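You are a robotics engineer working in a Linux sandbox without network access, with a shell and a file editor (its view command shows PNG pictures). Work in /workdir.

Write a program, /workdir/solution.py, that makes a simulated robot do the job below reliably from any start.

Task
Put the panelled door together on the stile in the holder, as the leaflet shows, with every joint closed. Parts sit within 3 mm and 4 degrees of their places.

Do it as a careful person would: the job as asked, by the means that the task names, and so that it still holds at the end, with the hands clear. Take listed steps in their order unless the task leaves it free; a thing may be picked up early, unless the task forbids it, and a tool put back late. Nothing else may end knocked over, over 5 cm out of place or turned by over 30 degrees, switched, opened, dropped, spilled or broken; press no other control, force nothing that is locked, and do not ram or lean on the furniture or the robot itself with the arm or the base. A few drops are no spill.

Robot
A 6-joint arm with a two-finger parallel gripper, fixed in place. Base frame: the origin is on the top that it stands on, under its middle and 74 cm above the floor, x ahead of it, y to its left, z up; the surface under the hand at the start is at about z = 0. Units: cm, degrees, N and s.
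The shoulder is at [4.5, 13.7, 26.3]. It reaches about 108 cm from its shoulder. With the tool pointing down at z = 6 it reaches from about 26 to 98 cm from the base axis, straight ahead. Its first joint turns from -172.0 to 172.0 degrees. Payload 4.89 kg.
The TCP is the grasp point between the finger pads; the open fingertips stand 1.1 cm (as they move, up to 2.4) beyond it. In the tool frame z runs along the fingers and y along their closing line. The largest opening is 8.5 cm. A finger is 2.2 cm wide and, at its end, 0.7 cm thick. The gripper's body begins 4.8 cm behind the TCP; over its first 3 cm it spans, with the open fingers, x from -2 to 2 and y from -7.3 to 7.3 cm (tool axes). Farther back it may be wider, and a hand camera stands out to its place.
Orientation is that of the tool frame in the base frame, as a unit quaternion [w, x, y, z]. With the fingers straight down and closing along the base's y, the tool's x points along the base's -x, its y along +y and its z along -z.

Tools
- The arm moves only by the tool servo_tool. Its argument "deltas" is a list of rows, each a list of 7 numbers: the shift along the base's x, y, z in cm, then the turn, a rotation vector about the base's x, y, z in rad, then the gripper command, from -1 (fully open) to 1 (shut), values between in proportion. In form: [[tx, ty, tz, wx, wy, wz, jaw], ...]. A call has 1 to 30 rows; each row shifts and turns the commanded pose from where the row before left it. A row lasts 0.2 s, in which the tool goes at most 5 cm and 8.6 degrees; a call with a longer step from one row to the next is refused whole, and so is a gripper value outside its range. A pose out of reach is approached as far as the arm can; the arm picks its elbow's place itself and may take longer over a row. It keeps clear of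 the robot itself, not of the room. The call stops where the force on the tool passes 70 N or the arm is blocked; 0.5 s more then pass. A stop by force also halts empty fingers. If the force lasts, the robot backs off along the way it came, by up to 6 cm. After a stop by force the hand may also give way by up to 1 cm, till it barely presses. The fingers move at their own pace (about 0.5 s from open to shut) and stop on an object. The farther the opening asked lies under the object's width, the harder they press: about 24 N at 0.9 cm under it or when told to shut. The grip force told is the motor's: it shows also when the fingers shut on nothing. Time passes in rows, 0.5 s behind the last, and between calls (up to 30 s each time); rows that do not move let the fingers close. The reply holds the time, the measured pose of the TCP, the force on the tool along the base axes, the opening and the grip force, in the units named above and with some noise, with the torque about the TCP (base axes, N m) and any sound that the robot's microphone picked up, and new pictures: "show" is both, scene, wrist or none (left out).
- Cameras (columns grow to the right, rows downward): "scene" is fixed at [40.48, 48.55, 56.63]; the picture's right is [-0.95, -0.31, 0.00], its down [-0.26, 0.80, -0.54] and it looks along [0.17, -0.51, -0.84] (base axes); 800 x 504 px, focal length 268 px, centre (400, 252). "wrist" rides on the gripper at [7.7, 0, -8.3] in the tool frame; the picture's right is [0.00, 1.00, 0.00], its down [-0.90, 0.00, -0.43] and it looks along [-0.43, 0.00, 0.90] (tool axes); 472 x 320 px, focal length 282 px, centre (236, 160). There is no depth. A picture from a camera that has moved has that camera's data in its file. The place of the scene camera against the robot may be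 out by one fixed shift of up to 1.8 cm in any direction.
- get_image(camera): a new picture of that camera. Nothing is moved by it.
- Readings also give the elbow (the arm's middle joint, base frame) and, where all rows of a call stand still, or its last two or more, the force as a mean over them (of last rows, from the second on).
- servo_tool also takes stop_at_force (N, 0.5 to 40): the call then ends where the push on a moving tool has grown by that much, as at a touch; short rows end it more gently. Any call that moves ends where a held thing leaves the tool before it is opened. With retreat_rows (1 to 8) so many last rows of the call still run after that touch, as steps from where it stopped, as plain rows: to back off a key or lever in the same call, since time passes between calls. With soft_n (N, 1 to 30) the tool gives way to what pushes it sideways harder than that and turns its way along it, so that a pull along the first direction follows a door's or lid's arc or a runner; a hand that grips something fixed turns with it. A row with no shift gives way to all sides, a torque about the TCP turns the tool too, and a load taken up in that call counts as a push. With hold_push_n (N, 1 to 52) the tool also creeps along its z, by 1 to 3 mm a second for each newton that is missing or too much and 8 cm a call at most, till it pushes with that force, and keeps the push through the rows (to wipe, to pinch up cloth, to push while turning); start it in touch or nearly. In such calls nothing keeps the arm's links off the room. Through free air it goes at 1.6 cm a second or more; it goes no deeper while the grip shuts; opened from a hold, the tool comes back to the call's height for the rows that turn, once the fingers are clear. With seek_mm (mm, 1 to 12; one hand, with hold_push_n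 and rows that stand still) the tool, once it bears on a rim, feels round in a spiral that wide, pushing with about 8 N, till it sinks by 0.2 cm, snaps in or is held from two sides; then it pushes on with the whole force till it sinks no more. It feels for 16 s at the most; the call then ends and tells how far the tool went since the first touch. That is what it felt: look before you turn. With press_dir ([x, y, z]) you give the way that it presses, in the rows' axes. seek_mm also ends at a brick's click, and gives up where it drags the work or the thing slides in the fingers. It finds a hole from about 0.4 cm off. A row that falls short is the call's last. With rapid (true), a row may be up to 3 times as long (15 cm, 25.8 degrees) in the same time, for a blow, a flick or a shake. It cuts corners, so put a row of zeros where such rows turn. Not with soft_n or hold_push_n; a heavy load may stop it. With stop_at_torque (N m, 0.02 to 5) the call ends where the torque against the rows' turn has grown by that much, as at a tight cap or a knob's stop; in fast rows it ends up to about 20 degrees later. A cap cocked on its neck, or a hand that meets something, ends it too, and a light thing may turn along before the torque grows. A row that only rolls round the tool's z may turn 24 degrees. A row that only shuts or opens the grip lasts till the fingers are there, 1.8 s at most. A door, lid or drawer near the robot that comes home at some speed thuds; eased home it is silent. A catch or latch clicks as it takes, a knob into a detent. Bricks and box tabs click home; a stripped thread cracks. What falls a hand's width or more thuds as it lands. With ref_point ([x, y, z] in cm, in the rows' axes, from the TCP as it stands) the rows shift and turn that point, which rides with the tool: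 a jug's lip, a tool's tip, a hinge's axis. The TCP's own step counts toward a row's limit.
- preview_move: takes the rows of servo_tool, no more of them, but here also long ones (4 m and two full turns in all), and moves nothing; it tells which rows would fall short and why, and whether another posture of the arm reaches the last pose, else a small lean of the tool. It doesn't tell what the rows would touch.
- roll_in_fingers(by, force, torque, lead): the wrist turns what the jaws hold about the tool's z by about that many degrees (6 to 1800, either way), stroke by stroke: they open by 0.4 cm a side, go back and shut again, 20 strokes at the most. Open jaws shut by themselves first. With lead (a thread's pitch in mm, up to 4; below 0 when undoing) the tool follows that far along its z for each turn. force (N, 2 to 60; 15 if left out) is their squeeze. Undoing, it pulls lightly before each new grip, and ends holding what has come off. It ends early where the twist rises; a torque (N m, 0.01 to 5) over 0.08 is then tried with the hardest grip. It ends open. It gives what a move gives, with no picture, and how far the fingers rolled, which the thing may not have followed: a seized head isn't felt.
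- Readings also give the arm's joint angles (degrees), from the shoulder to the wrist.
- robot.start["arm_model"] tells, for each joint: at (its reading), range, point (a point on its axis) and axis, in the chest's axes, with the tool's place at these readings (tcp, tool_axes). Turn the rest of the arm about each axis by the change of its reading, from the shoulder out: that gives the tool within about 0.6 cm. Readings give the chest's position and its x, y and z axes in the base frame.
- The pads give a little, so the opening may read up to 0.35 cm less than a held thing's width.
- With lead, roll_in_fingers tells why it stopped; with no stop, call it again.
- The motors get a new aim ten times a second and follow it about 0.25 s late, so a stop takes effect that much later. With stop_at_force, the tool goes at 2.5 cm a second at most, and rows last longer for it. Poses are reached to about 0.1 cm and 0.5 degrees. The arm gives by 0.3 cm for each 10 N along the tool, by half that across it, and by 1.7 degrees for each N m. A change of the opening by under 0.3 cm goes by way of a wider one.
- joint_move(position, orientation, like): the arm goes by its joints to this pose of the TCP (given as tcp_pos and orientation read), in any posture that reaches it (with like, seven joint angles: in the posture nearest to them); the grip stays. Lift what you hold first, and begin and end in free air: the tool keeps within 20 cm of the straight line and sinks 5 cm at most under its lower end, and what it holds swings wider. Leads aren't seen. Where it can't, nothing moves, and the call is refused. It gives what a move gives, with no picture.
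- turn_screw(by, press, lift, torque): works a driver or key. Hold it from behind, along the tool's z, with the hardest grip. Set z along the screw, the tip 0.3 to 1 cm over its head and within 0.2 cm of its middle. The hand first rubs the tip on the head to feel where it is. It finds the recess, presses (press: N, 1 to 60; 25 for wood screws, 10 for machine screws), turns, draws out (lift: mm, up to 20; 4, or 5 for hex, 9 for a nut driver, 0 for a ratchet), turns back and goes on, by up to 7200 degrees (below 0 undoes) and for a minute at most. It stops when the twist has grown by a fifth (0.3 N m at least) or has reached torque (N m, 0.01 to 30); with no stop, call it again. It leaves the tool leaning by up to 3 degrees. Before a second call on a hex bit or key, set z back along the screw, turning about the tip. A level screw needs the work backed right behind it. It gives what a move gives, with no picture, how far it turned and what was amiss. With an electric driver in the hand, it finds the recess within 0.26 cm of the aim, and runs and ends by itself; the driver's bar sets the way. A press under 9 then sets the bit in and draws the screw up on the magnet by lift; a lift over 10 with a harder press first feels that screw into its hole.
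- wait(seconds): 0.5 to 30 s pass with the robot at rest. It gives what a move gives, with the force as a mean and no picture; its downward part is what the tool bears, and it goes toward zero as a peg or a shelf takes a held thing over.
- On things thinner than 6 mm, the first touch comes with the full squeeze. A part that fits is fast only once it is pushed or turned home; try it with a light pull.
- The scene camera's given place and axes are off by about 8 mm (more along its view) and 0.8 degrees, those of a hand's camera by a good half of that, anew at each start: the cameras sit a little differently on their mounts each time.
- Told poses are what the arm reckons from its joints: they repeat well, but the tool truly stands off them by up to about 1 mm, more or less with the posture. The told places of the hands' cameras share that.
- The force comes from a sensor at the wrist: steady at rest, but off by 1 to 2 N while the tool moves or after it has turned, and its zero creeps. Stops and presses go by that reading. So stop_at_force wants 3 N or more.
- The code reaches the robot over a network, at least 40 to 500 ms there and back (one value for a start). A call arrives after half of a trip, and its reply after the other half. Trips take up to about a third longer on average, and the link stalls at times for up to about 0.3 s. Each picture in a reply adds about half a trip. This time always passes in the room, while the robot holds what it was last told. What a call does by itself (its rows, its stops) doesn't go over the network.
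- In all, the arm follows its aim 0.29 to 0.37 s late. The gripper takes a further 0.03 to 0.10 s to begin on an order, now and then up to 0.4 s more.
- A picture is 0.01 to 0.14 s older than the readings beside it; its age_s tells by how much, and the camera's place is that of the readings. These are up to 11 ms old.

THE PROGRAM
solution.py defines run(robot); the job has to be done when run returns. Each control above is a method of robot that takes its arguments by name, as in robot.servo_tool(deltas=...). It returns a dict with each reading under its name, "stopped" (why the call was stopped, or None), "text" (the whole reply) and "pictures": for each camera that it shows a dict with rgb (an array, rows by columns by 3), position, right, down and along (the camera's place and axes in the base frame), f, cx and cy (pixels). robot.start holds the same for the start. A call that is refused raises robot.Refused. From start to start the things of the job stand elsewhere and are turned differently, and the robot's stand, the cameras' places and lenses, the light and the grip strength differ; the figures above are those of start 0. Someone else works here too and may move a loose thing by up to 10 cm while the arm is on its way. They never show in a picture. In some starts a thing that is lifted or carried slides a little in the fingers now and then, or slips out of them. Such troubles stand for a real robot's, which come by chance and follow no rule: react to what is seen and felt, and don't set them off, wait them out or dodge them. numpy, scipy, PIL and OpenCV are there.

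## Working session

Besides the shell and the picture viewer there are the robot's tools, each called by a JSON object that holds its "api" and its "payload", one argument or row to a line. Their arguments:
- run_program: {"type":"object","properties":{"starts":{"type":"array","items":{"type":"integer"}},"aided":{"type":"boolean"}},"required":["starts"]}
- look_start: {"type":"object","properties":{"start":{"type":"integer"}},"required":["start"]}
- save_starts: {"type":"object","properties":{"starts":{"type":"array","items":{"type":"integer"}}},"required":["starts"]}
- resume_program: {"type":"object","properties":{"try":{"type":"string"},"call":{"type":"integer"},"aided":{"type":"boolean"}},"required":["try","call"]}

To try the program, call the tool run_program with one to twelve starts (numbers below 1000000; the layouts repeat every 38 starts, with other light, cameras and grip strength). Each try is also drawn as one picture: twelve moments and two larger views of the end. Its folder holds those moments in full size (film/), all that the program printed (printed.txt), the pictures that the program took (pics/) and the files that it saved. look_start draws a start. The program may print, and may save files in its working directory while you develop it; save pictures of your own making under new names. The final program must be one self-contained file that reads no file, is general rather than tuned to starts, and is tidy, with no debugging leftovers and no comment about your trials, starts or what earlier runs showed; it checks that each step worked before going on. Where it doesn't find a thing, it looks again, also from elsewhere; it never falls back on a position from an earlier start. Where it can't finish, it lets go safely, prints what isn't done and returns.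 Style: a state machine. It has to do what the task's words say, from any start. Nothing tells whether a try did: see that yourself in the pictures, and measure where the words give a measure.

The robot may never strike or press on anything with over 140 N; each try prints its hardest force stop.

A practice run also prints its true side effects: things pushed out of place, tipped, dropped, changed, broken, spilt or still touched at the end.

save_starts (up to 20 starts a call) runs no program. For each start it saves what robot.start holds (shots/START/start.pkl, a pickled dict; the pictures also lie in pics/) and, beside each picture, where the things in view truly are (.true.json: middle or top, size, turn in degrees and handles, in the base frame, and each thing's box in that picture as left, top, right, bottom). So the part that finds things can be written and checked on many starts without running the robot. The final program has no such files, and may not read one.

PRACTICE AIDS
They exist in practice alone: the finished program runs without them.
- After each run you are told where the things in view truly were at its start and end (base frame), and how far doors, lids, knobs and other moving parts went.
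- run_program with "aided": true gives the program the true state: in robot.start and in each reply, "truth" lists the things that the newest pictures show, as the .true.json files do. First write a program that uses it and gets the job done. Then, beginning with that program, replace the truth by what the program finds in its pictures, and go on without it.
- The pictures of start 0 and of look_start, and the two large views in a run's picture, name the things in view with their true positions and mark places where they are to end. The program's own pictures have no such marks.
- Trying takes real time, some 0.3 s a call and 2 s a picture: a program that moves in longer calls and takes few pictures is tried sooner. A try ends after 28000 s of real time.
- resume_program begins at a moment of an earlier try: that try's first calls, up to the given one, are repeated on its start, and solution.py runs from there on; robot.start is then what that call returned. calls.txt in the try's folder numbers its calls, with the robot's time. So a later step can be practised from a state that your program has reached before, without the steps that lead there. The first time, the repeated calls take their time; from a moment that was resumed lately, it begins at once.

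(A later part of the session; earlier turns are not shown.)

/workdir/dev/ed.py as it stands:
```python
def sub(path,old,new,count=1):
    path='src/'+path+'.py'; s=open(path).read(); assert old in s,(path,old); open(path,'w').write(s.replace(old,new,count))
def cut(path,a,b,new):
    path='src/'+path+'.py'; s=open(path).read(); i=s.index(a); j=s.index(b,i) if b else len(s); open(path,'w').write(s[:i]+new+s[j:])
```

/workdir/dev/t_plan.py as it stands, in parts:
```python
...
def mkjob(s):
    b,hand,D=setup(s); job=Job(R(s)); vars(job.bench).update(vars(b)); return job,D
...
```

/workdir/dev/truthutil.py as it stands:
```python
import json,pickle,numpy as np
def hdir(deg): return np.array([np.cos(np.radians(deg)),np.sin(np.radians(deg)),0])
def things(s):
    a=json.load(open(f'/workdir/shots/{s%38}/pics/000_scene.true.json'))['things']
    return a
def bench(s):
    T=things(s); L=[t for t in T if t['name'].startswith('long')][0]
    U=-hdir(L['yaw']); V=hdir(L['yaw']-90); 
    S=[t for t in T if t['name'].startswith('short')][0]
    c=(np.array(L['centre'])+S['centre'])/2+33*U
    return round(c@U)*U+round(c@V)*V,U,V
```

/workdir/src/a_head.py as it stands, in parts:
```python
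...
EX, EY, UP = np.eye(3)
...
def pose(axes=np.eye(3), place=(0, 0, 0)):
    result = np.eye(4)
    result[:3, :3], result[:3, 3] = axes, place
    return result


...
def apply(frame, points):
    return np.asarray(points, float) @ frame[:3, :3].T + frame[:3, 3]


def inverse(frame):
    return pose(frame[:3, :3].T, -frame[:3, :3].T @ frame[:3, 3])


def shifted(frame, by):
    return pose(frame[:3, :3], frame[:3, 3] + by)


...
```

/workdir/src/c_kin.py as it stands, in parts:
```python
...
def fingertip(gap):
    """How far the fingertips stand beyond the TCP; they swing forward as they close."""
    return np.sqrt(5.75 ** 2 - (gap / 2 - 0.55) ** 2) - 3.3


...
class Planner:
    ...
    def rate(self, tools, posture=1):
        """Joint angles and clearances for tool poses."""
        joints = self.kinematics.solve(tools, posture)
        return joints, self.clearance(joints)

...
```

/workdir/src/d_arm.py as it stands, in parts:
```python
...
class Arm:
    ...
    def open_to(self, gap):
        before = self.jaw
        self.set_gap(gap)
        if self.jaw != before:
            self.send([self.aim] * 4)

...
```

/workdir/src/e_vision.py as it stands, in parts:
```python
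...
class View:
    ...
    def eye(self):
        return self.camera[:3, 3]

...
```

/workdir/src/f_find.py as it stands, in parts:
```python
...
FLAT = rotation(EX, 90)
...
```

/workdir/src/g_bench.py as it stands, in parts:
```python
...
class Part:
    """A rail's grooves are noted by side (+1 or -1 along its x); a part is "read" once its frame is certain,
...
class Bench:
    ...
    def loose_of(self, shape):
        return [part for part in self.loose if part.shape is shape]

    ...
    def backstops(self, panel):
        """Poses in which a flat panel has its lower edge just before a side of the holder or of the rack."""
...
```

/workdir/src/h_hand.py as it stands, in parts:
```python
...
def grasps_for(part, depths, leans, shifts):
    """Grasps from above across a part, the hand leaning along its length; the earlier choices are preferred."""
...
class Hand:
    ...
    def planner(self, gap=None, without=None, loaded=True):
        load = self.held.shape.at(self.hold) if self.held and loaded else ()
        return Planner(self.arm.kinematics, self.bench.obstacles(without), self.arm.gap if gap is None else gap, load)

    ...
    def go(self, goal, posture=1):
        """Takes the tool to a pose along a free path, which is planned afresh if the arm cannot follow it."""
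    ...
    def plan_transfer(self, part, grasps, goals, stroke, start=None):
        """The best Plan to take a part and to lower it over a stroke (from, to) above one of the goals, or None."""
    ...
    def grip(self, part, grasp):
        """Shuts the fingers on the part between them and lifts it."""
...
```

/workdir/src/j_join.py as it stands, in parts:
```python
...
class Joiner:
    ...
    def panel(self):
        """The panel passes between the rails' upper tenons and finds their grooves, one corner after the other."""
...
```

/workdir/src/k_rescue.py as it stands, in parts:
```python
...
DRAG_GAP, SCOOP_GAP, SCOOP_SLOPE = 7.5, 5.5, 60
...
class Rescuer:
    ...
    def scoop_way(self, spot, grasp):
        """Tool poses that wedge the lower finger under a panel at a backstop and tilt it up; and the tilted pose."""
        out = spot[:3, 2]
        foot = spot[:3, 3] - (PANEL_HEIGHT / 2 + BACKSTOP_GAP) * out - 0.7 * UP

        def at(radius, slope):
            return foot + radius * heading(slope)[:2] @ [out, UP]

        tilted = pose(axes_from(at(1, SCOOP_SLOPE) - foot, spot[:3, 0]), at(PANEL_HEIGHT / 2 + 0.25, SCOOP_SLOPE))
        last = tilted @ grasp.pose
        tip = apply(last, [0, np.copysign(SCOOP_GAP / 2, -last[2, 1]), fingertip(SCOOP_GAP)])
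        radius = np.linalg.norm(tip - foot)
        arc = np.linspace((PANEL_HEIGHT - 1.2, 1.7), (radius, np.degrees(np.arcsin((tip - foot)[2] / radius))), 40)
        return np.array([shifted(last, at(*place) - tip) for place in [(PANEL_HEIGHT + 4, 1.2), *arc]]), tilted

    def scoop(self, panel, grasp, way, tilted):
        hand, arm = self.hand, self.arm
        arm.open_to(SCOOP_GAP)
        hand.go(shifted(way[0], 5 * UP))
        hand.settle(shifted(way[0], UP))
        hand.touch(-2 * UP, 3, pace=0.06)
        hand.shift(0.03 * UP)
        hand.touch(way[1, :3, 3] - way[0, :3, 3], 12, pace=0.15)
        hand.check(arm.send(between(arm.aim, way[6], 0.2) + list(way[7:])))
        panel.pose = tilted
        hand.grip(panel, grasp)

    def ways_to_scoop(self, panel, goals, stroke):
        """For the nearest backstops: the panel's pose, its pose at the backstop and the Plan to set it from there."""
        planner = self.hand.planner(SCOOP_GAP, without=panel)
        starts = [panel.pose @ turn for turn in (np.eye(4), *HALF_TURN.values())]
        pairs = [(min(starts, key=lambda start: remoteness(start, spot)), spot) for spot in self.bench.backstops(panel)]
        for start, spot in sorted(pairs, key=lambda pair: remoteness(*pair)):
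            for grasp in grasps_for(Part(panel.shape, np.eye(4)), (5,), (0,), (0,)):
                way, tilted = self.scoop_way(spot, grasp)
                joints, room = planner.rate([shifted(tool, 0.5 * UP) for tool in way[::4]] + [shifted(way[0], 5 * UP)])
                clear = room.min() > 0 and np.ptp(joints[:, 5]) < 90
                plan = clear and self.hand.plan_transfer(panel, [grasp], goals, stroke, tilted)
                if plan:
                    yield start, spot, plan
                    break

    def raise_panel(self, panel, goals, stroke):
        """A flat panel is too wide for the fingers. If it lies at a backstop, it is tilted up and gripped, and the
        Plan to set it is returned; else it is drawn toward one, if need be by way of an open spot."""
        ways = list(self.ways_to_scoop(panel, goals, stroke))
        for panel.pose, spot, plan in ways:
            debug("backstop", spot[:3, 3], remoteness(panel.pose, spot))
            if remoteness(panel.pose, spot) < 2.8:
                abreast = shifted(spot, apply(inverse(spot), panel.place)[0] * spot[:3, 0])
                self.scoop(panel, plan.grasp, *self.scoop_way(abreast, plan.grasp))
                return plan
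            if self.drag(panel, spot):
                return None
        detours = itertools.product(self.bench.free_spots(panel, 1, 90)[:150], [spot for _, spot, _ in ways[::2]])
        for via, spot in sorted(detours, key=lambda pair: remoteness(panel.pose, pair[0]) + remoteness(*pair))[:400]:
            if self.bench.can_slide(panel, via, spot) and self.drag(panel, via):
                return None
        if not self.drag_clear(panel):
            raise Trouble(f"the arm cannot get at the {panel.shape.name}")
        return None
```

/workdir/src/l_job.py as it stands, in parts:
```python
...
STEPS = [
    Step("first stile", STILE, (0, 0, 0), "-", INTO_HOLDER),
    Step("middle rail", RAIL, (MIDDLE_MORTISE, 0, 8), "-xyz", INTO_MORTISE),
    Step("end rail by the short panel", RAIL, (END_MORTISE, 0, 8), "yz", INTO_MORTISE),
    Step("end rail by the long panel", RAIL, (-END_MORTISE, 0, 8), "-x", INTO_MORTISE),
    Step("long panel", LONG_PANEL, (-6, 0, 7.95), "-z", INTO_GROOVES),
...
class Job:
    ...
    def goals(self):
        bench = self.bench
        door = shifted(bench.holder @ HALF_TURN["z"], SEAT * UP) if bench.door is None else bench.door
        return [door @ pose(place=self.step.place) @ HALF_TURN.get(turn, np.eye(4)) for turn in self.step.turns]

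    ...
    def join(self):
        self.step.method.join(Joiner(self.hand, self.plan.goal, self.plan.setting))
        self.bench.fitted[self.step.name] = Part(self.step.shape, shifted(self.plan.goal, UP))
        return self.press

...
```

```bash
cd /workdir && cat > /tmp/e1.py <<'EOF'
exec(open('dev/ed.py').read())
sub('k_rescue','''        tip = apply(last, [0, np.copysign(SCOOP_GAP / 2, -last[2, 1]), fingertip(SCOOP_GAP)])
''','''        tip = apply(last, [-1.1 * np.sign(last[2, 0].round(2)), np.copysign(SCOOP_GAP / 2, -last[2, 1]), fingertip(SCOOP_GAP)])
        tip -= np.dot(tip - foot, spot[:3, 0]) * spot[:3, 0]
''')
cut('k_rescue','            for grasp in grasps_for(Part(panel.shape, np.eye(4)), (5,)','    def raise_panel','''            for grasp in grasps:
                way, tilted = self.scoop_way(spot, grasp)
                plan = self.hand.plan_transfer(panel, [grasp], goals, stroke, tilted)
                tools = [shifted(tool, 0.5 * UP) for tool in way[::4]] + [shifted(way[0], 5 * UP)]
                joints, room = planner.rate(tools, plan.taking if plan else 1)
                if plan and room.min() > 0 and np.ptp(joints, axis=0).max() < 90:
                    yield start, spot, plan
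                    break

''')
sub('k_rescue','''        starts = [panel.pose @ turn''','''        grasps = grasps_for(Part(panel.shape, np.eye(4)), (5,), (0, 8, -8, 15, -15), (0,))
        starts = [panel.pose @ turn''')
sub('k_rescue','''    def scoop(self, panel, grasp, way, tilted):
        hand, arm = self.hand, self.arm
        arm.open_to(SCOOP_GAP)
        hand.go(shifted(way[0], 5 * UP))''','''    def scoop(self, panel, spot, plan):
        hand, arm, (way, tilted) = self.hand, self.arm, self.scoop_way(spot, plan.grasp)
        arm.open_to(SCOOP_GAP)
        hand.go(shifted(way[0], 5 * UP), plan.taking)''')
sub('k_rescue','hand.grip(panel, grasp)','hand.grip(panel, plan.grasp)')
sub('k_rescue','''                abreast = shifted(spot, apply(inverse(spot), panel.place)[0] * spot[:3, 0])
                self.scoop(panel, plan.grasp, *self.scoop_way(abreast, plan.grasp))''','''                self.scoop(panel, shifted(spot, apply(inverse(spot), panel.place)[0] * spot[:3, 0]), plan)''')
EOF
python3 /tmp/e1.py; cat > dev/t_scoop.py <<'EOF'
exec(open('dev/t_plan.py').read().split("if __name__")[0])
seen=set()
def upto(s,k):
    job,D=mkjob(s); b=job.bench
    for st in STEPS[:k]:
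        job.step=st
        if st.name not in b.fitted:
            c=sorted(b.loose_of(st.shape),key=lambda p:p.lies_flat)
            if c: b.loose.remove(c[0])
            b.fitted[st.name]=Part(st.shape,job.goals[0])
    job.step=STEPS[k]; return job
if __name__=='__main__':
  for s in range(38):
    key=tuple(tu.bench(s)[0].round().tolist())
    if key in seen: continue
    seen.add(key)
    for k in (4,5):
        job=upto(s,k); b=job.bench; p=b.loose_of(job.step.shape)[0]; p.pose=b.holder@pose(FLAT,[-10,-20,0.7]); t0=time.time()
        W=list(job.rescuer.ways_to_scoop(p,job.goals,(18,0)))
        print(s,key[:2],k,len(b.backstops(p)),' '.join('%d,%d'%tuple(apply(inverse(b.holder),w[1][:3,3])[:2].round())+'t'*int(w[2].taking<0)+'l'*int(w[2].grasp.cost>0) for w in W),'%.0fs'%(time.time()-t0))
EOF
python3 dev/t_scoop.py
```

```text
0 (47.0, 12.0) 4 8 -10,-11 -12,-11 -14,-11 -16,-11 27,0 1s
0 (47.0, 12.0) 5 9 -10,-11 -8,-11 -12,-11 -14,-11 -16,-11 27,0 1s
1 (47.0, 5.0) 4 10 -10,-11 -8,-11 -12,-11 -14,-11 -6,-11 -16,-11 27,0 1s
1 (47.0, 5.0) 5 15 -10,-11 -8,-11 -12,-11 -14,-11 -6,-11 -4,-11 -16,-11 -2,-11l 14,11 16,11 27,0 1s
2 (47.0, -30.0) 4 14 -10,-11 -8,-11 -12,-11 -6,-11 -14,-11 -4,-11 -16,-11 -2,-11 1s
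2 (47.0, -30.0) 5 16 -10,-11 -8,-11 -12,-11 -6,-11 -14,-11 -4,-11 -16,-11 -2,-11 0,-11l 1s
6 (30.0, 37.0) 4 14 -10,-11 -12,-11 -8,-11 -14,-11 -6,-11 -16,-11 -46,-4 -46,-1 -46,1 27,0 -46,4 1s
6 (30.0, 37.0) 5 15 -10,-11l -12,-11l -8,-11l -14,-11l -6,-11l -4,-11l -16,-11l -46,-4l -46,-1l -46,1l 27,0l -46,4tl 1s
7 (30.0, 42.0) 4 16 -10,-11 -12,-11 -8,-11 -14,-11 -6,-11 -4,-11 -16,-11 -2,-11 -46,-4 -46,-1 -46,1 -46,4l 1s
7 (30.0, 42.0) 5 18 -10,-11 -12,-11 -8,-11 -14,-11 -6,-11 -4,-11 -16,-11 -2,-11 0,-11 2,-11l -46,-4 -46,-1 -46,1 -46,4l 1s
9 (54.0, 12.0) 4 10 -10,-11 -8,-11 -12,-11 -14,-11 -6,-11 -16,-11 1s
9 (54.0, 12.0) 5 15 -10,-11 -8,-11 -12,-11 -14,-11 -6,-11 -4,-11l -16,-11 14,11 16,11 -46,-3l -46,-1l 1s
11 (25.0, 47.0) 4 12 -10,-11 -12,-11 -8,-11 -14,-11 -6,-11 -16,-11 -46,-3t -46,-1tl 1s
11 (25.0, 47.0) 5 15 -10,-11 -12,-11 -8,-11 -14,-11 -6,-11 -4,-11l -16,-11 -46,-3t -46,-1tl 1s
17 (30.0, 47.0) 4 14 -10,-11 -12,-11 -8,-11 -14,-11 -6,-11 -16,-11 -46,-3 -46,-1t -46,1t -46,4tl 1s
17 (30.0, 47.0) 5 15 -10,-11 -12,-11 -8,-11 -14,-11 -6,-11 -4,-11l -16,-11 -46,-3 -46,-1t -46,1t -46,4tl 1s
35 (30.0, 32.0) 4 14 -10,-11 -12,-11 -8,-11 -14,-11 -6,-11 -16,-11 -46,-4 -46,-1 -46,1 27,0 -46,4 1s
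35 (30.0, 32.0) 5 15 -10,-11l -12,-11l -8,-11l -14,-11l -6,-11l -4,-11l -16,-11l -46,-4l -46,-1l -46,1l 27,0l -46,4l 1s
36 (37.0, 5.0) 4 15 -10,-11 -8,-11 -12,-11 -6,-11 -14,-11 -16,-11 -35,15 -46,-3l -46,-1 -46,1 27,0 -46,4 1s
36 (37.0, 5.0) 5 17 -10,-11 -8,-11 -12,-11 -6,-11 -14,-11 -16,-11 -4,-11l -33,15 -35,15 -46,-3l -46,-1 -46,1 27,0 -46,4 1s
```

```bash
cd /workdir && wc -l src/*.py && ls dev && cat dev/b.sh dev/build.sh dev/x_run.py && ls runs | tail -12
```

```text
   139 src/a_head.py
    88 src/b_parts.py
   186 src/c_kin.py
   120 src/d_arm.py
   200 src/e_vision.py
   162 src/f_find.py
   126 src/g_bench.py
   223 src/h_hand.py
   252 src/i_survey.py
   233 src/j_join.py
   148 src/k_rescue.py
   248 src/l_job.py
  2125 total
b.sh
base.py
build.sh
d.sh
dbg.py
dims.py
ed.py
l.sh
list.py
mont.py
ov.py
r.sh
rec.py
s.sh
show.py
slides.py
t_cal.py
t_cal2.py
t_cal3.py
t_fake.py
t_find.py
t_fit.py
t_go.py
t_groove.py
t_hold.py
t_pan.py
t_plan.py
t_rack.py
t_scene.py
t_scoop.py
t_self.py
t_self2.py
t_self3.py
t_stand.py
t_surv.py
t_why.py
t_why2.py
tr.sh
truthutil.py
where.py
x_collect.py
x_cross.py
x_drop.py
x_force.py
x_grip.py
x_play.py
x_prev.py
x_proto.py
x_run.py
x_scoop.py
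x_self.py
x_swing.py
x_thick.py
x_win.py
#!/bin/bash
/workdir/dev/build.sh "dev/rec.py dev/dbg.py ${1:-dev/x_run.py}"; cd /workdir; python3 -c "import solution"
#!/bin/bash
cd /workdir; cat src/[a-y]_*.py $1 > solution.py
def run(robot):
    robot,job=_begin(robot)
    try: job.run()
    finally: _finish(robot)
040_start36
040_start7
041_start0
042_start0
043_start18
043_start20
043_start22
043_start23
043_start24
043_start25
043_start26
043_start36
```

```bash
cd /workdir && cat src/a_head.py src/b_parts.py src/c_kin.py
```

```text
"""Puts a panelled door together on the stile in the holder.

The order is the leaflet's: stile, twin-grooved rail, end rails, panels, closing stile.
Lengths are in cm, angles in degrees and forces in N; a pose is a 4 x 4 matrix in the base frame.
"""
import collections
import contextlib
import copy
import itertools
from dataclasses import dataclass, field

import cv2
import numpy as np
from scipy.ndimage import gaussian_filter1d
from scipy.optimize import least_squares
from scipy.spatial import KDTree
from scipy.spatial.transform import Rotation


class Trouble(Exception):
    """A step did not work; the state machine decides what follows."""


# ---------------------------------------------------------------------------------------------
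# Geometry
# ---------------------------------------------------------------------------------------------

EX, EY, UP = np.eye(3)


def unit(v):
    return np.asarray(v, float) / np.linalg.norm(v, axis=-1, keepdims=True)


def level(v):
    """The horizontal direction of a vector."""
    return unit([v[0], v[1], 0.0])


def heading(degrees):
    return np.array([np.cos(np.radians(degrees)), np.sin(np.radians(degrees)), 0.0])


def to_and_fro(step, count):
    """0, +step, -step, +2 step, -2 step and so on."""
    return [0.0] + [side * step * n for n in range(1, count + 1) for side in (1, -1)]


def rotation(axis, degrees):
    """The rotation matrix (or matrices, for many angles) about an axis."""
    return Rotation.from_rotvec(np.multiply.outer(np.radians(degrees), unit(axis))).as_matrix()


def pose(axes=np.eye(3), place=(0, 0, 0)):
    result = np.eye(4)
    result[:3, :3], result[:3, 3] = axes, place
    return result


def axes_from(z, x):
    """Axes with the given z, and x as near to the given one as it can be."""
    z = unit(z)
    x = unit(x - z * np.dot(x, z))
    return np.column_stack([x, np.cross(z, x), z])


def apply(frame, points):
    return np.asarray(points, float) @ frame[:3, :3].T + frame[:3, 3]


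def inverse(frame):
    return pose(frame[:3, :3].T, -frame[:3, :3].T @ frame[:3, 3])


def shifted(frame, by):
    return pose(frame[:3, :3], frame[:3, 3] + by)


def turned(frame, axis, degrees, about):
    turn = rotation(axis, degrees)
    return pose(turn @ frame[:3, :3], about + turn @ (frame[:3, 3] - about))


def stepped(frame, step):
    """A pose after a shift and a turn about its own origin, both given in the base axes; or many of each."""
    result = np.array(frame, float)
    result[..., :3, :3] = Rotation.from_rotvec(step[..., 3:]).as_matrix() @ frame[..., :3, :3]
    result[..., :3, 3] += step[..., :3]
    return result


def step_between(start, end):
    turn = Rotation.from_matrix(end[:3, :3] @ start[:3, :3].T).as_rotvec()
    return np.r_[end[:3, 3] - start[:3, 3], turn]


def upright(frame):
    """A pose's axes, turned by the least that makes one of them vertical."""
    index = np.abs(frame[2, :3]).argmax()
    tilt = np.cross(frame[:3, index] * np.sign(frame[2, index]), UP)
    return rotation(tilt + 1e-12 * EX, np.degrees(np.arcsin(np.linalg.norm(tilt)))) @ frame[:3, :3]


@dataclass
class Box:
    pose: np.ndarray
    half: np.ndarray
    padding: float = 0.0

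    def placed(self, frame):
        return Box(frame @ self.pose, self.half, self.padding)

    def distance(self, points):
        """Signed distance of points from the box."""
        outside = np.abs(apply(inverse(self.pose), points)) - self.half
        return np.linalg.norm(np.maximum(outside, 0), axis=-1) + np.minimum(outside.max(-1), 0) - self.padding

    def hides(self, points, eye):
        """Which of the lines of sight from the eye to the points pass through the box."""
        to_box = inverse(self.pose)
        start = apply(to_box, eye)
        ray = apply(to_box, points) - start
        ray = np.where(np.abs(ray) < 1e-9, 1e-9, ray)
        a, b = (-self.half - start) / ray, (self.half - start) / ray
        enter, leave = np.minimum(a, b).max(-1), np.maximum(a, b).min(-1)
        return (enter < leave) & (leave > 0) & (enter < 0.995)

    def spheres(self):
        """Rows of (x, y, z, radius) that fill the box."""
        radius = self.half.min()
        spans = [np.linspace(-h, h, 1 + int(np.ceil(h - 1e-6))) for h in self.half - radius]
        centres = apply(self.pose, list(itertools.product(*spans)))
        return np.c_[centres, np.full(len(centres), radius)]


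def box(centre, half, padding=0.0):
    return Box(pose(place=centre), np.array(half, float), padding)


# ---------------------------------------------------------------------------------------------
# The parts. In a part's own frame x runs along the stiles, y through the door and z up the rails.
# ---------------------------------------------------------------------------------------------

GROOVE_DEPTH, MIDDLE_MORTISE, END_MORTISE, PANEL_HEIGHT = 0.8, 3.5, 15.5, 13.5
EDGE = np.dtype([("point", float, 3), ("outward", float, 3), ("facing", float, 3), ("side", int)])


def outline(centre, u, v, hole=False, sides=(0, 1, 2, 3)):
    """Sample points on the sides (+u, -u, +v, -v) of a rectangle that faces along u x v.

    "outward" leads from the light side of an edge to its dark side: off a face, or into a hole.
    """
    result = []
    for side in sides:
        across, along = [(u, v), (-u, v), (v, u), (-v, u)][side]
        length = np.linalg.norm(along)
        reach = max(1 - 0.4 / length, 0.3)
        samples = np.zeros(int(np.clip(5 * length, 4, 36)), EDGE)
        samples["point"] = centre + across + np.outer(np.linspace(-reach, reach, len(samples)), along)
        samples["outward"] = unit(-across if hole else across)
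        samples["facing"] = unit(np.cross(u, v))
        result.append(samples)
    return result


class Shape:
    """A rigid thing: the boxes that it fills and the edges by which it is recognised."""

    def __init__(self, name, boxes, sides):
        self.name, self.boxes = name, boxes
        self.filling = np.vstack([part.spheres() for part in boxes] or [np.zeros((0, 4))])
        self.edges = np.concatenate(sides)
        self.edges["side"] = np.repeat(np.arange(len(sides)), [len(side) for side in sides])

    def at(self, frame):
        return [part.placed(frame) for part in self.boxes]


def rail_shape():
    sides = []
    for face in (1, -1):
        sides += outline(face * EY, 6 * UP, 2 * face * EX) + outline(2 * face * EX, face * EY, 6 * UP)
        for end in (1, -1):
            sides += outline(0.33 * face * EY + 7.2 * end * UP, 0.8 * end * UP, 1.2 * face * end * EX, sides=(0, 2, 3))
    return Shape("rail", [box([0, 0, 0], [2, 1, 6]), box([0, 0, 0], [1.2, 0.33, 8])], sides)


def stile_shape():
    sides = outline(EY, 2 * UP, 17.5 * EX) + outline(-EY, 17.5 * EX, 2 * UP)
    sides += outline(2 * UP, 17.5 * EX, EY) + outline(-2 * UP, EY, 17.5 * EX)
    sides += outline(2 * UP, 16.72 * EX, 0.36 * EY, hole=True)
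    sides += outline((2 - GROOVE_DEPTH) * UP + MIDDLE_MORTISE * EX, 1.22 * EX, 0.36 * EY, hole=True, sides=(0, 1))
    return Shape("stile", [box([0, 0, 0], [17.5, 1, 2])], sides)


def panel_shape(name, half_width):
    sides = outline(6.75 * UP, half_width * EX, 0.25 * EY)
    for face in (1, -1):
        sides += outline(0.25 * face * EY + UP, 5.7 * UP, half_width * face * EX, sides=(2, 3))
    return Shape(name, [box([0, 0, 0], [half_width, 0.2, 6.7]), box([0, 0, 0], [half_width - 2, 0.7, 4.7])], sides)


def finger_shape():
    """The dark pads of the open fingers, in the tool frame."""
    sides = []
    for side in (1, -1):
        sides += outline(np.array([0, 4.26 * side, -0.5]), 1.6 * UP, -1.1 * side * EX, True, (0, 2 + (side < 0)))
        sides += outline(np.array([0, 4.39 * side, -0.5]), 1.6 * UP, -1.1 * side * EX, True, (2 + (side > 0),))
    return Shape("fingers", [], sides)


RAIL, STILE, FINGERS = rail_shape(), stile_shape(), finger_shape()
LONG_PANEL, SHORT_PANEL = panel_shape("long panel", 8.2), panel_shape("short panel", 4.7)
PANELS = (LONG_PANEL, SHORT_PANEL)
RACK, PANEL_IN_RACK = box([0, 0, 1.6], [6, 7.5, 1.6]), 8.55
LEAFLET_PAGE = pose(rotation(EX, -27), [0, -2.9, 13.25])
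LEAFLET = [Box(LEAFLET_PAGE, np.array([21.5, 1, 15.3])),
           Box(pose(rotation(EX, 12.5), [0, 6.7, 13.25]), np.array([21.5, 1, 14]))]
HOLDER_TOP, SEAT = 3.0, 3.2
HOLDER_RIM = outline(HOLDER_TOP * UP, 20 * EX, 3.6 * EY)
HOLDER = Shape("holder", [box([0, 0, 1.5], [20, 3.6, 1.5])], HOLDER_RIM)
EMPTY_HOLDER = Shape("empty holder", HOLDER.boxes,
                     HOLDER_RIM + outline(HOLDER_TOP * UP, 17.55 * EX, 1.06 * EY, hole=True))
FILLED_HOLDER = Shape("holder with its stile", HOLDER.boxes + STILE.at(pose(place=SEAT * UP)),
                      HOLDER_RIM + outline((SEAT + 2) * UP, 16.72 * EX, 0.36 * EY, hole=True))


# ---------------------------------------------------------------------------------------------
# The arm's build, and paths that keep it clear
# ---------------------------------------------------------------------------------------------

FULL_GAP = 8.5
STRAIGHT_WRIST = 14
FINGER_SPHERES = slice(10, 30)
HAND_DOWN = np.diag([-1.0, 1.0, -1.0])
CAMERA_IN_TOOL = pose(axes_from([-0.43, 0, 0.903], EY), [7.7, 0, -8.25])
STAND = [box([0.5, -4, 5], [15, 18.5, 5]), box([4.5, 0, 18], [0, 0, 10.5], 9.2), box([-9.3, -17.5, 50], [0, 0, 50], 4.7)]


def fingertip(gap):
    """How far the fingertips stand beyond the TCP; they swing forward as they close."""
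    return np.sqrt(5.75 ** 2 - (gap / 2 - 0.55) ** 2) - 3.3


def hand_spheres(gap):
    """Rows of (x, y, z, radius) in the tool frame that cover the hand and its camera."""
    tip, inner = fingertip(gap), gap / 2
    rows = [(0, 0, -10.5, 4.8), (0, 0, -15, 4.8), (0, 0, -19, 4.7), (0, 0, -23, 4.7), (0, 0, -27.5, 4.7),
            (8.3, 0, -9.5, 3.4), (5, 0, -11.5, 2.2), (-4.5, 0, -12, 2.3), (0, 1.8, -7, 2.7), (0, -1.8, -7, 2.7)]
    for side in (-1, 1):
        rows += [(x, side * (inner + 0.37), tip - 0.4, 0.4) for x in (-0.7, 0.7)]
        rows += [(x, side * (inner + 0.7), tip - back, 0.7) for x in (-0.4, 0.4) for back in (1.4, 2.4, 3.4)]
        rows += [(0, side * (inner + 1.7), tip - 5.3, 1.8), (0, side * (inner / 2 + 3.6), tip - 8, 2.0)]
    return np.array(rows, float)


class Kinematics:
    """Closed-form kinematics of the six-joint arm with its elbow up; the fifth joint's sign is its posture."""

    def __init__(self, start):
        model = start["arm_model"]
        base, shoulder, _, elbow, wrist, _, flange = np.array(model["point"], float)
        across, link, along = (unit(model["axis"][i]) for i in (1, 5, 6))
        self.origin = base + start["chest position"]
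        self.upper = np.linalg.norm(np.cross(elbow - shoulder, across))
        self.fore = np.linalg.norm(np.cross(wrist - elbow, across))
        self.link = np.dot(wrist - flange, link)
        centre = np.array(model["point"][5]) - self.link * link
        self.offset = np.dot(centre - base, across)
        self.hand = np.dot(np.array(model["tcp"]) - centre, along)
        self.low, self.high = np.delete(np.array(model["range"], float), 2, axis=0).T + [[1.2], [-1.2]]
        self.low[2] = 14

    def chain(self, joints):
        """For rows of joint angles: tool poses, shoulder axes, elbows, forearm ends and wrist centres."""
        q = np.atleast_2d(joints).T
        swing = rotation(UP, q[0])
        pitch = swing @ rotation(EY, q[1] + q[2] - q[3])
        elbow = self.origin + swing @ rotation(EY, q[1]) @ UP * self.upper
        wrist = elbow + swing @ rotation(EY, q[1] + q[2]) @ UP * self.fore
        centre = wrist + swing @ EY * self.offset + pitch @ EX * self.link
        tools = np.tile(np.eye(4), (q.shape[1], 1, 1))
        tools[:, :3, :3] = pitch @ rotation(EX, 90 - q[4]) @ HAND_DOWN @ rotation(UP, q[5])
        tools[:, :3, 3] = centre + tools[:, :3, 2] * self.hand
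        return tools, swing @ EY, elbow, wrist, centre

    def solve(self, tools, posture=1):
        """Rows of joint angles for tool poses; a pose out of reach gives NaN."""
        tools = np.asarray(tools).reshape(-1, 4, 4)
        axes = tools[:, :3, :3]
        centre = tools[:, :3, 3] - axes[:, :, 2] * self.hand - self.origin
        radius = np.maximum(np.hypot(centre[:, 0], centre[:, 1]), self.offset)
        first = np.arctan2(centre[:, 1], centre[:, 0]) - np.arcsin(self.offset / radius)
        swing = rotation(UP, np.degrees(first))
        along = np.einsum("nji,nj->ni", swing, axes[:, :, 2])
        fifth = posture * np.arccos(np.clip(along[:, 1], -1, 1))
        pitch = np.arctan2(-posture * along[:, 0], -posture * along[:, 2])
        out = np.sqrt(radius ** 2 - self.offset ** 2) - self.link * np.cos(pitch)
        up = centre[:, 2] + self.link * np.sin(pitch)
        cosine = (out ** 2 + up ** 2 - self.upper ** 2 - self.fore ** 2) / (2 * self.upper * self.fore)
        third = np.arccos(np.clip(cosine, -1, 1))
        second = np.arctan2(out, up) - np.arctan2(self.fore * np.sin(third), self.upper + self.fore * np.cos(third))
        unrolled = swing @ rotation(EY, np.degrees(pitch)) @ rotation(EX, 90 - np.degrees(fifth)) @ HAND_DOWN
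        roll = unrolled.transpose(0, 2, 1) @ axes
        sixth = np.arctan2(roll[:, 1, 0], roll[:, 0, 0])
        joints = np.degrees(np.c_[first, second, third, second + third - pitch, fifth, sixth])
        joints = (joints - self.low) % 360 + self.low
        joints[(joints > self.high).any(1) | (np.abs(joints[:, 4]) < STRAIGHT_WRIST)] = np.nan
        return joints


class Planner:
    """Clearances and joint paths for one opening of the hand, one load and one set of obstacles."""

    def __init__(self, kinematics, obstacles, gap, load=()):
        self.kinematics = kinematics
        self.obstacles = obstacles
        self.spheres = np.vstack([hand_spheres(gap)] + [part.spheres() for part in load])

    def gaps(self, joints):
        """For rows of joint angles, the arm's distances from each obstacle and from each part of the robot itself."""
        tools, across, elbow, wrist, centre = self.kinematics.chain(joints)
        origin, offset = self.kinematics.origin, across * self.kinematics.offset
        hand = np.einsum("nij,kj->nki", tools[:, :3, :3], self.spheres[:, :3]) + tools[:, None, :3, 3]
        link = centre - wrist - offset
        knuckles = np.stack([wrist + offset * t for t in (-0.17, 0.15, 0.55)]
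                            + [wrist + offset + link * t for t in (-0.23, 0.15, 0.55)], 1)
        forearm = np.stack([elbow + (wrist - elbow) * t for t in np.linspace(0, 0.88, 8)], 1)
        upper = np.stack([origin + offset + (elbow - origin) * t for t in np.linspace(0, 1, 9)], 1)
        ends = np.concatenate([hand, knuckles], 1)
        end_radii = np.r_[self.spheres[:, 3], np.full(6, 4.7)]
        points = np.concatenate([ends, forearm, upper[:, 3:]], 1)
        radii = np.r_[end_radii, 8, np.full(7, 5.0), np.full(6, 7.5)]
        gaps = [(thing.distance(points) - radii).min(1) for thing in self.obstacles]
        gaps += [(thing.distance(ends) - end_radii).min(1) for thing in STAND]
        gaps.append((STAND[2].distance(np.concatenate([forearm, upper], 1)) - 7).min(1))
        for limb, radius, chosen in ((upper, 8.9, slice(None)), (forearm, 6.5, slice(len(self.spheres))),
                                     (np.concatenate([forearm, knuckles[:, :3]], 1), 7.2, FINGER_SPHERES)):
            apart = np.linalg.norm(ends[:, chosen, None] - limb[:, None], axis=-1).min(2)
            gaps.append((apart - end_radii[chosen] - radius).min(1))
        gaps.append(np.einsum("ni,ni->n", centre - origin, np.cross(across, UP)) - 5)
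        return np.column_stack(gaps)

    def clearance(self, joints):
        """The least distance from anything, for rows of joint angles; very low where they are NaN."""
        result, valid = np.full(len(joints), -99.0), ~np.isnan(joints[:, 0])
        if valid.any():
            result[valid] = self.gaps(joints[valid]).min(1)
        return result

    def rate(self, tools, posture=1):
        """Joint angles and clearances for tool poses."""
        joints = self.kinematics.solve(tools, posture)
        return joints, self.clearance(joints)

    def rate_strokes(self, tools, strokes, posture=1):
        """Like rate, with the least clearance on straight moves from each pose; tries the other posture if need be."""
        joints, least = self.rate(tools, posture)
        strokes = [np.broadcast_to(stroke, (len(tools), 3)) for stroke in strokes]
        for stroke in strokes:
            before = joints
            for share in (0.2, 0.5, 1.0):
                moved = tools.copy()
                moved[:, :3, 3] += share * stroke
                after = self.kinematics.solve(moved, posture)
                after[(least < -1) | (np.abs(after - before).max(1) > 45)] = np.nan
                before, least = after, np.minimum(least, self.clearance(after))
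        tight = least < 0
        if posture > 0 and tight.any():
            joints[tight], least[tight] = self.rate_strokes(tools[tight], [stroke[tight] for stroke in strokes], -1)
        return joints, least

    def path(self, start, goal, margin=2.0):
        """Joint waypoints from start to goal, or None. Near its ends the path may be as tight as they are."""
        tight = np.minimum(self.gaps([start, goal]) - 0.3, margin)

        def free(a, b):
            joints = np.linspace(a, b, 3 + int(np.abs(b - a).max() / 2))
            away = np.abs(joints - np.array([[start], [goal]])).max(2, keepdims=True)
            return (self.gaps(joints) >= np.minimum((tight[:, None] + 0.04 * away).min(0), margin)).all()

        def raised(end):
            tool = self.kinematics.chain(end)[0][0]
            lifts = self.kinematics.solve([shifted(tool, UP * height) for height in (6, 14, 24)], np.sign(end[4]))
            return [end] + [lift for lift in lifts if np.abs(lift - end).max() < 90 and free(end, lift)]

        if free(start, goal):
            return [start, goal]
        pairs = list(itertools.product(raised(start), raised(goal)))
        random = np.random.default_rng(0)
        vias = start + (goal - start) * random.random((400, 6)) + random.normal(0, 20, (400, 6))
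        vias = np.clip(vias, self.kinematics.low, self.kinematics.high)
        vias = vias[(self.clearance(vias) > margin) & (np.abs(vias[:, 4]) > STRAIGHT_WRIST)]
        routes = [[start, a, b, goal] for a, b in pairs]
        routes += [[start, a, via, b, goal] for via, (a, b) in zip(vias, itertools.cycle(pairs))]
        routes.sort(key=lambda route: travel(route[:-1], route[1:]).sum())
        for route in routes:
            if all(free(a, b) for a, b in zip(route[1:-2], route[2:-1])):
                return route
        return None


def strain(joints):
    """A cost for rows of joint angles: the unusual posture and wrist joints near their ends count."""
    fifth, sixth = np.abs(joints[:, 4:]).T
    return 6 * (joints[:, 4] < 0) + np.maximum(fifth - 155, 0) / 3 + np.maximum(sixth - 165, 0)


def travel(a, b):
    """A measure of the way between joint angles, in which the large joints count most."""
    return np.linalg.norm((np.asarray(b) - a) * [1, 1, 0.8, 0.5, 0.5, 0.25], axis=-1)
```

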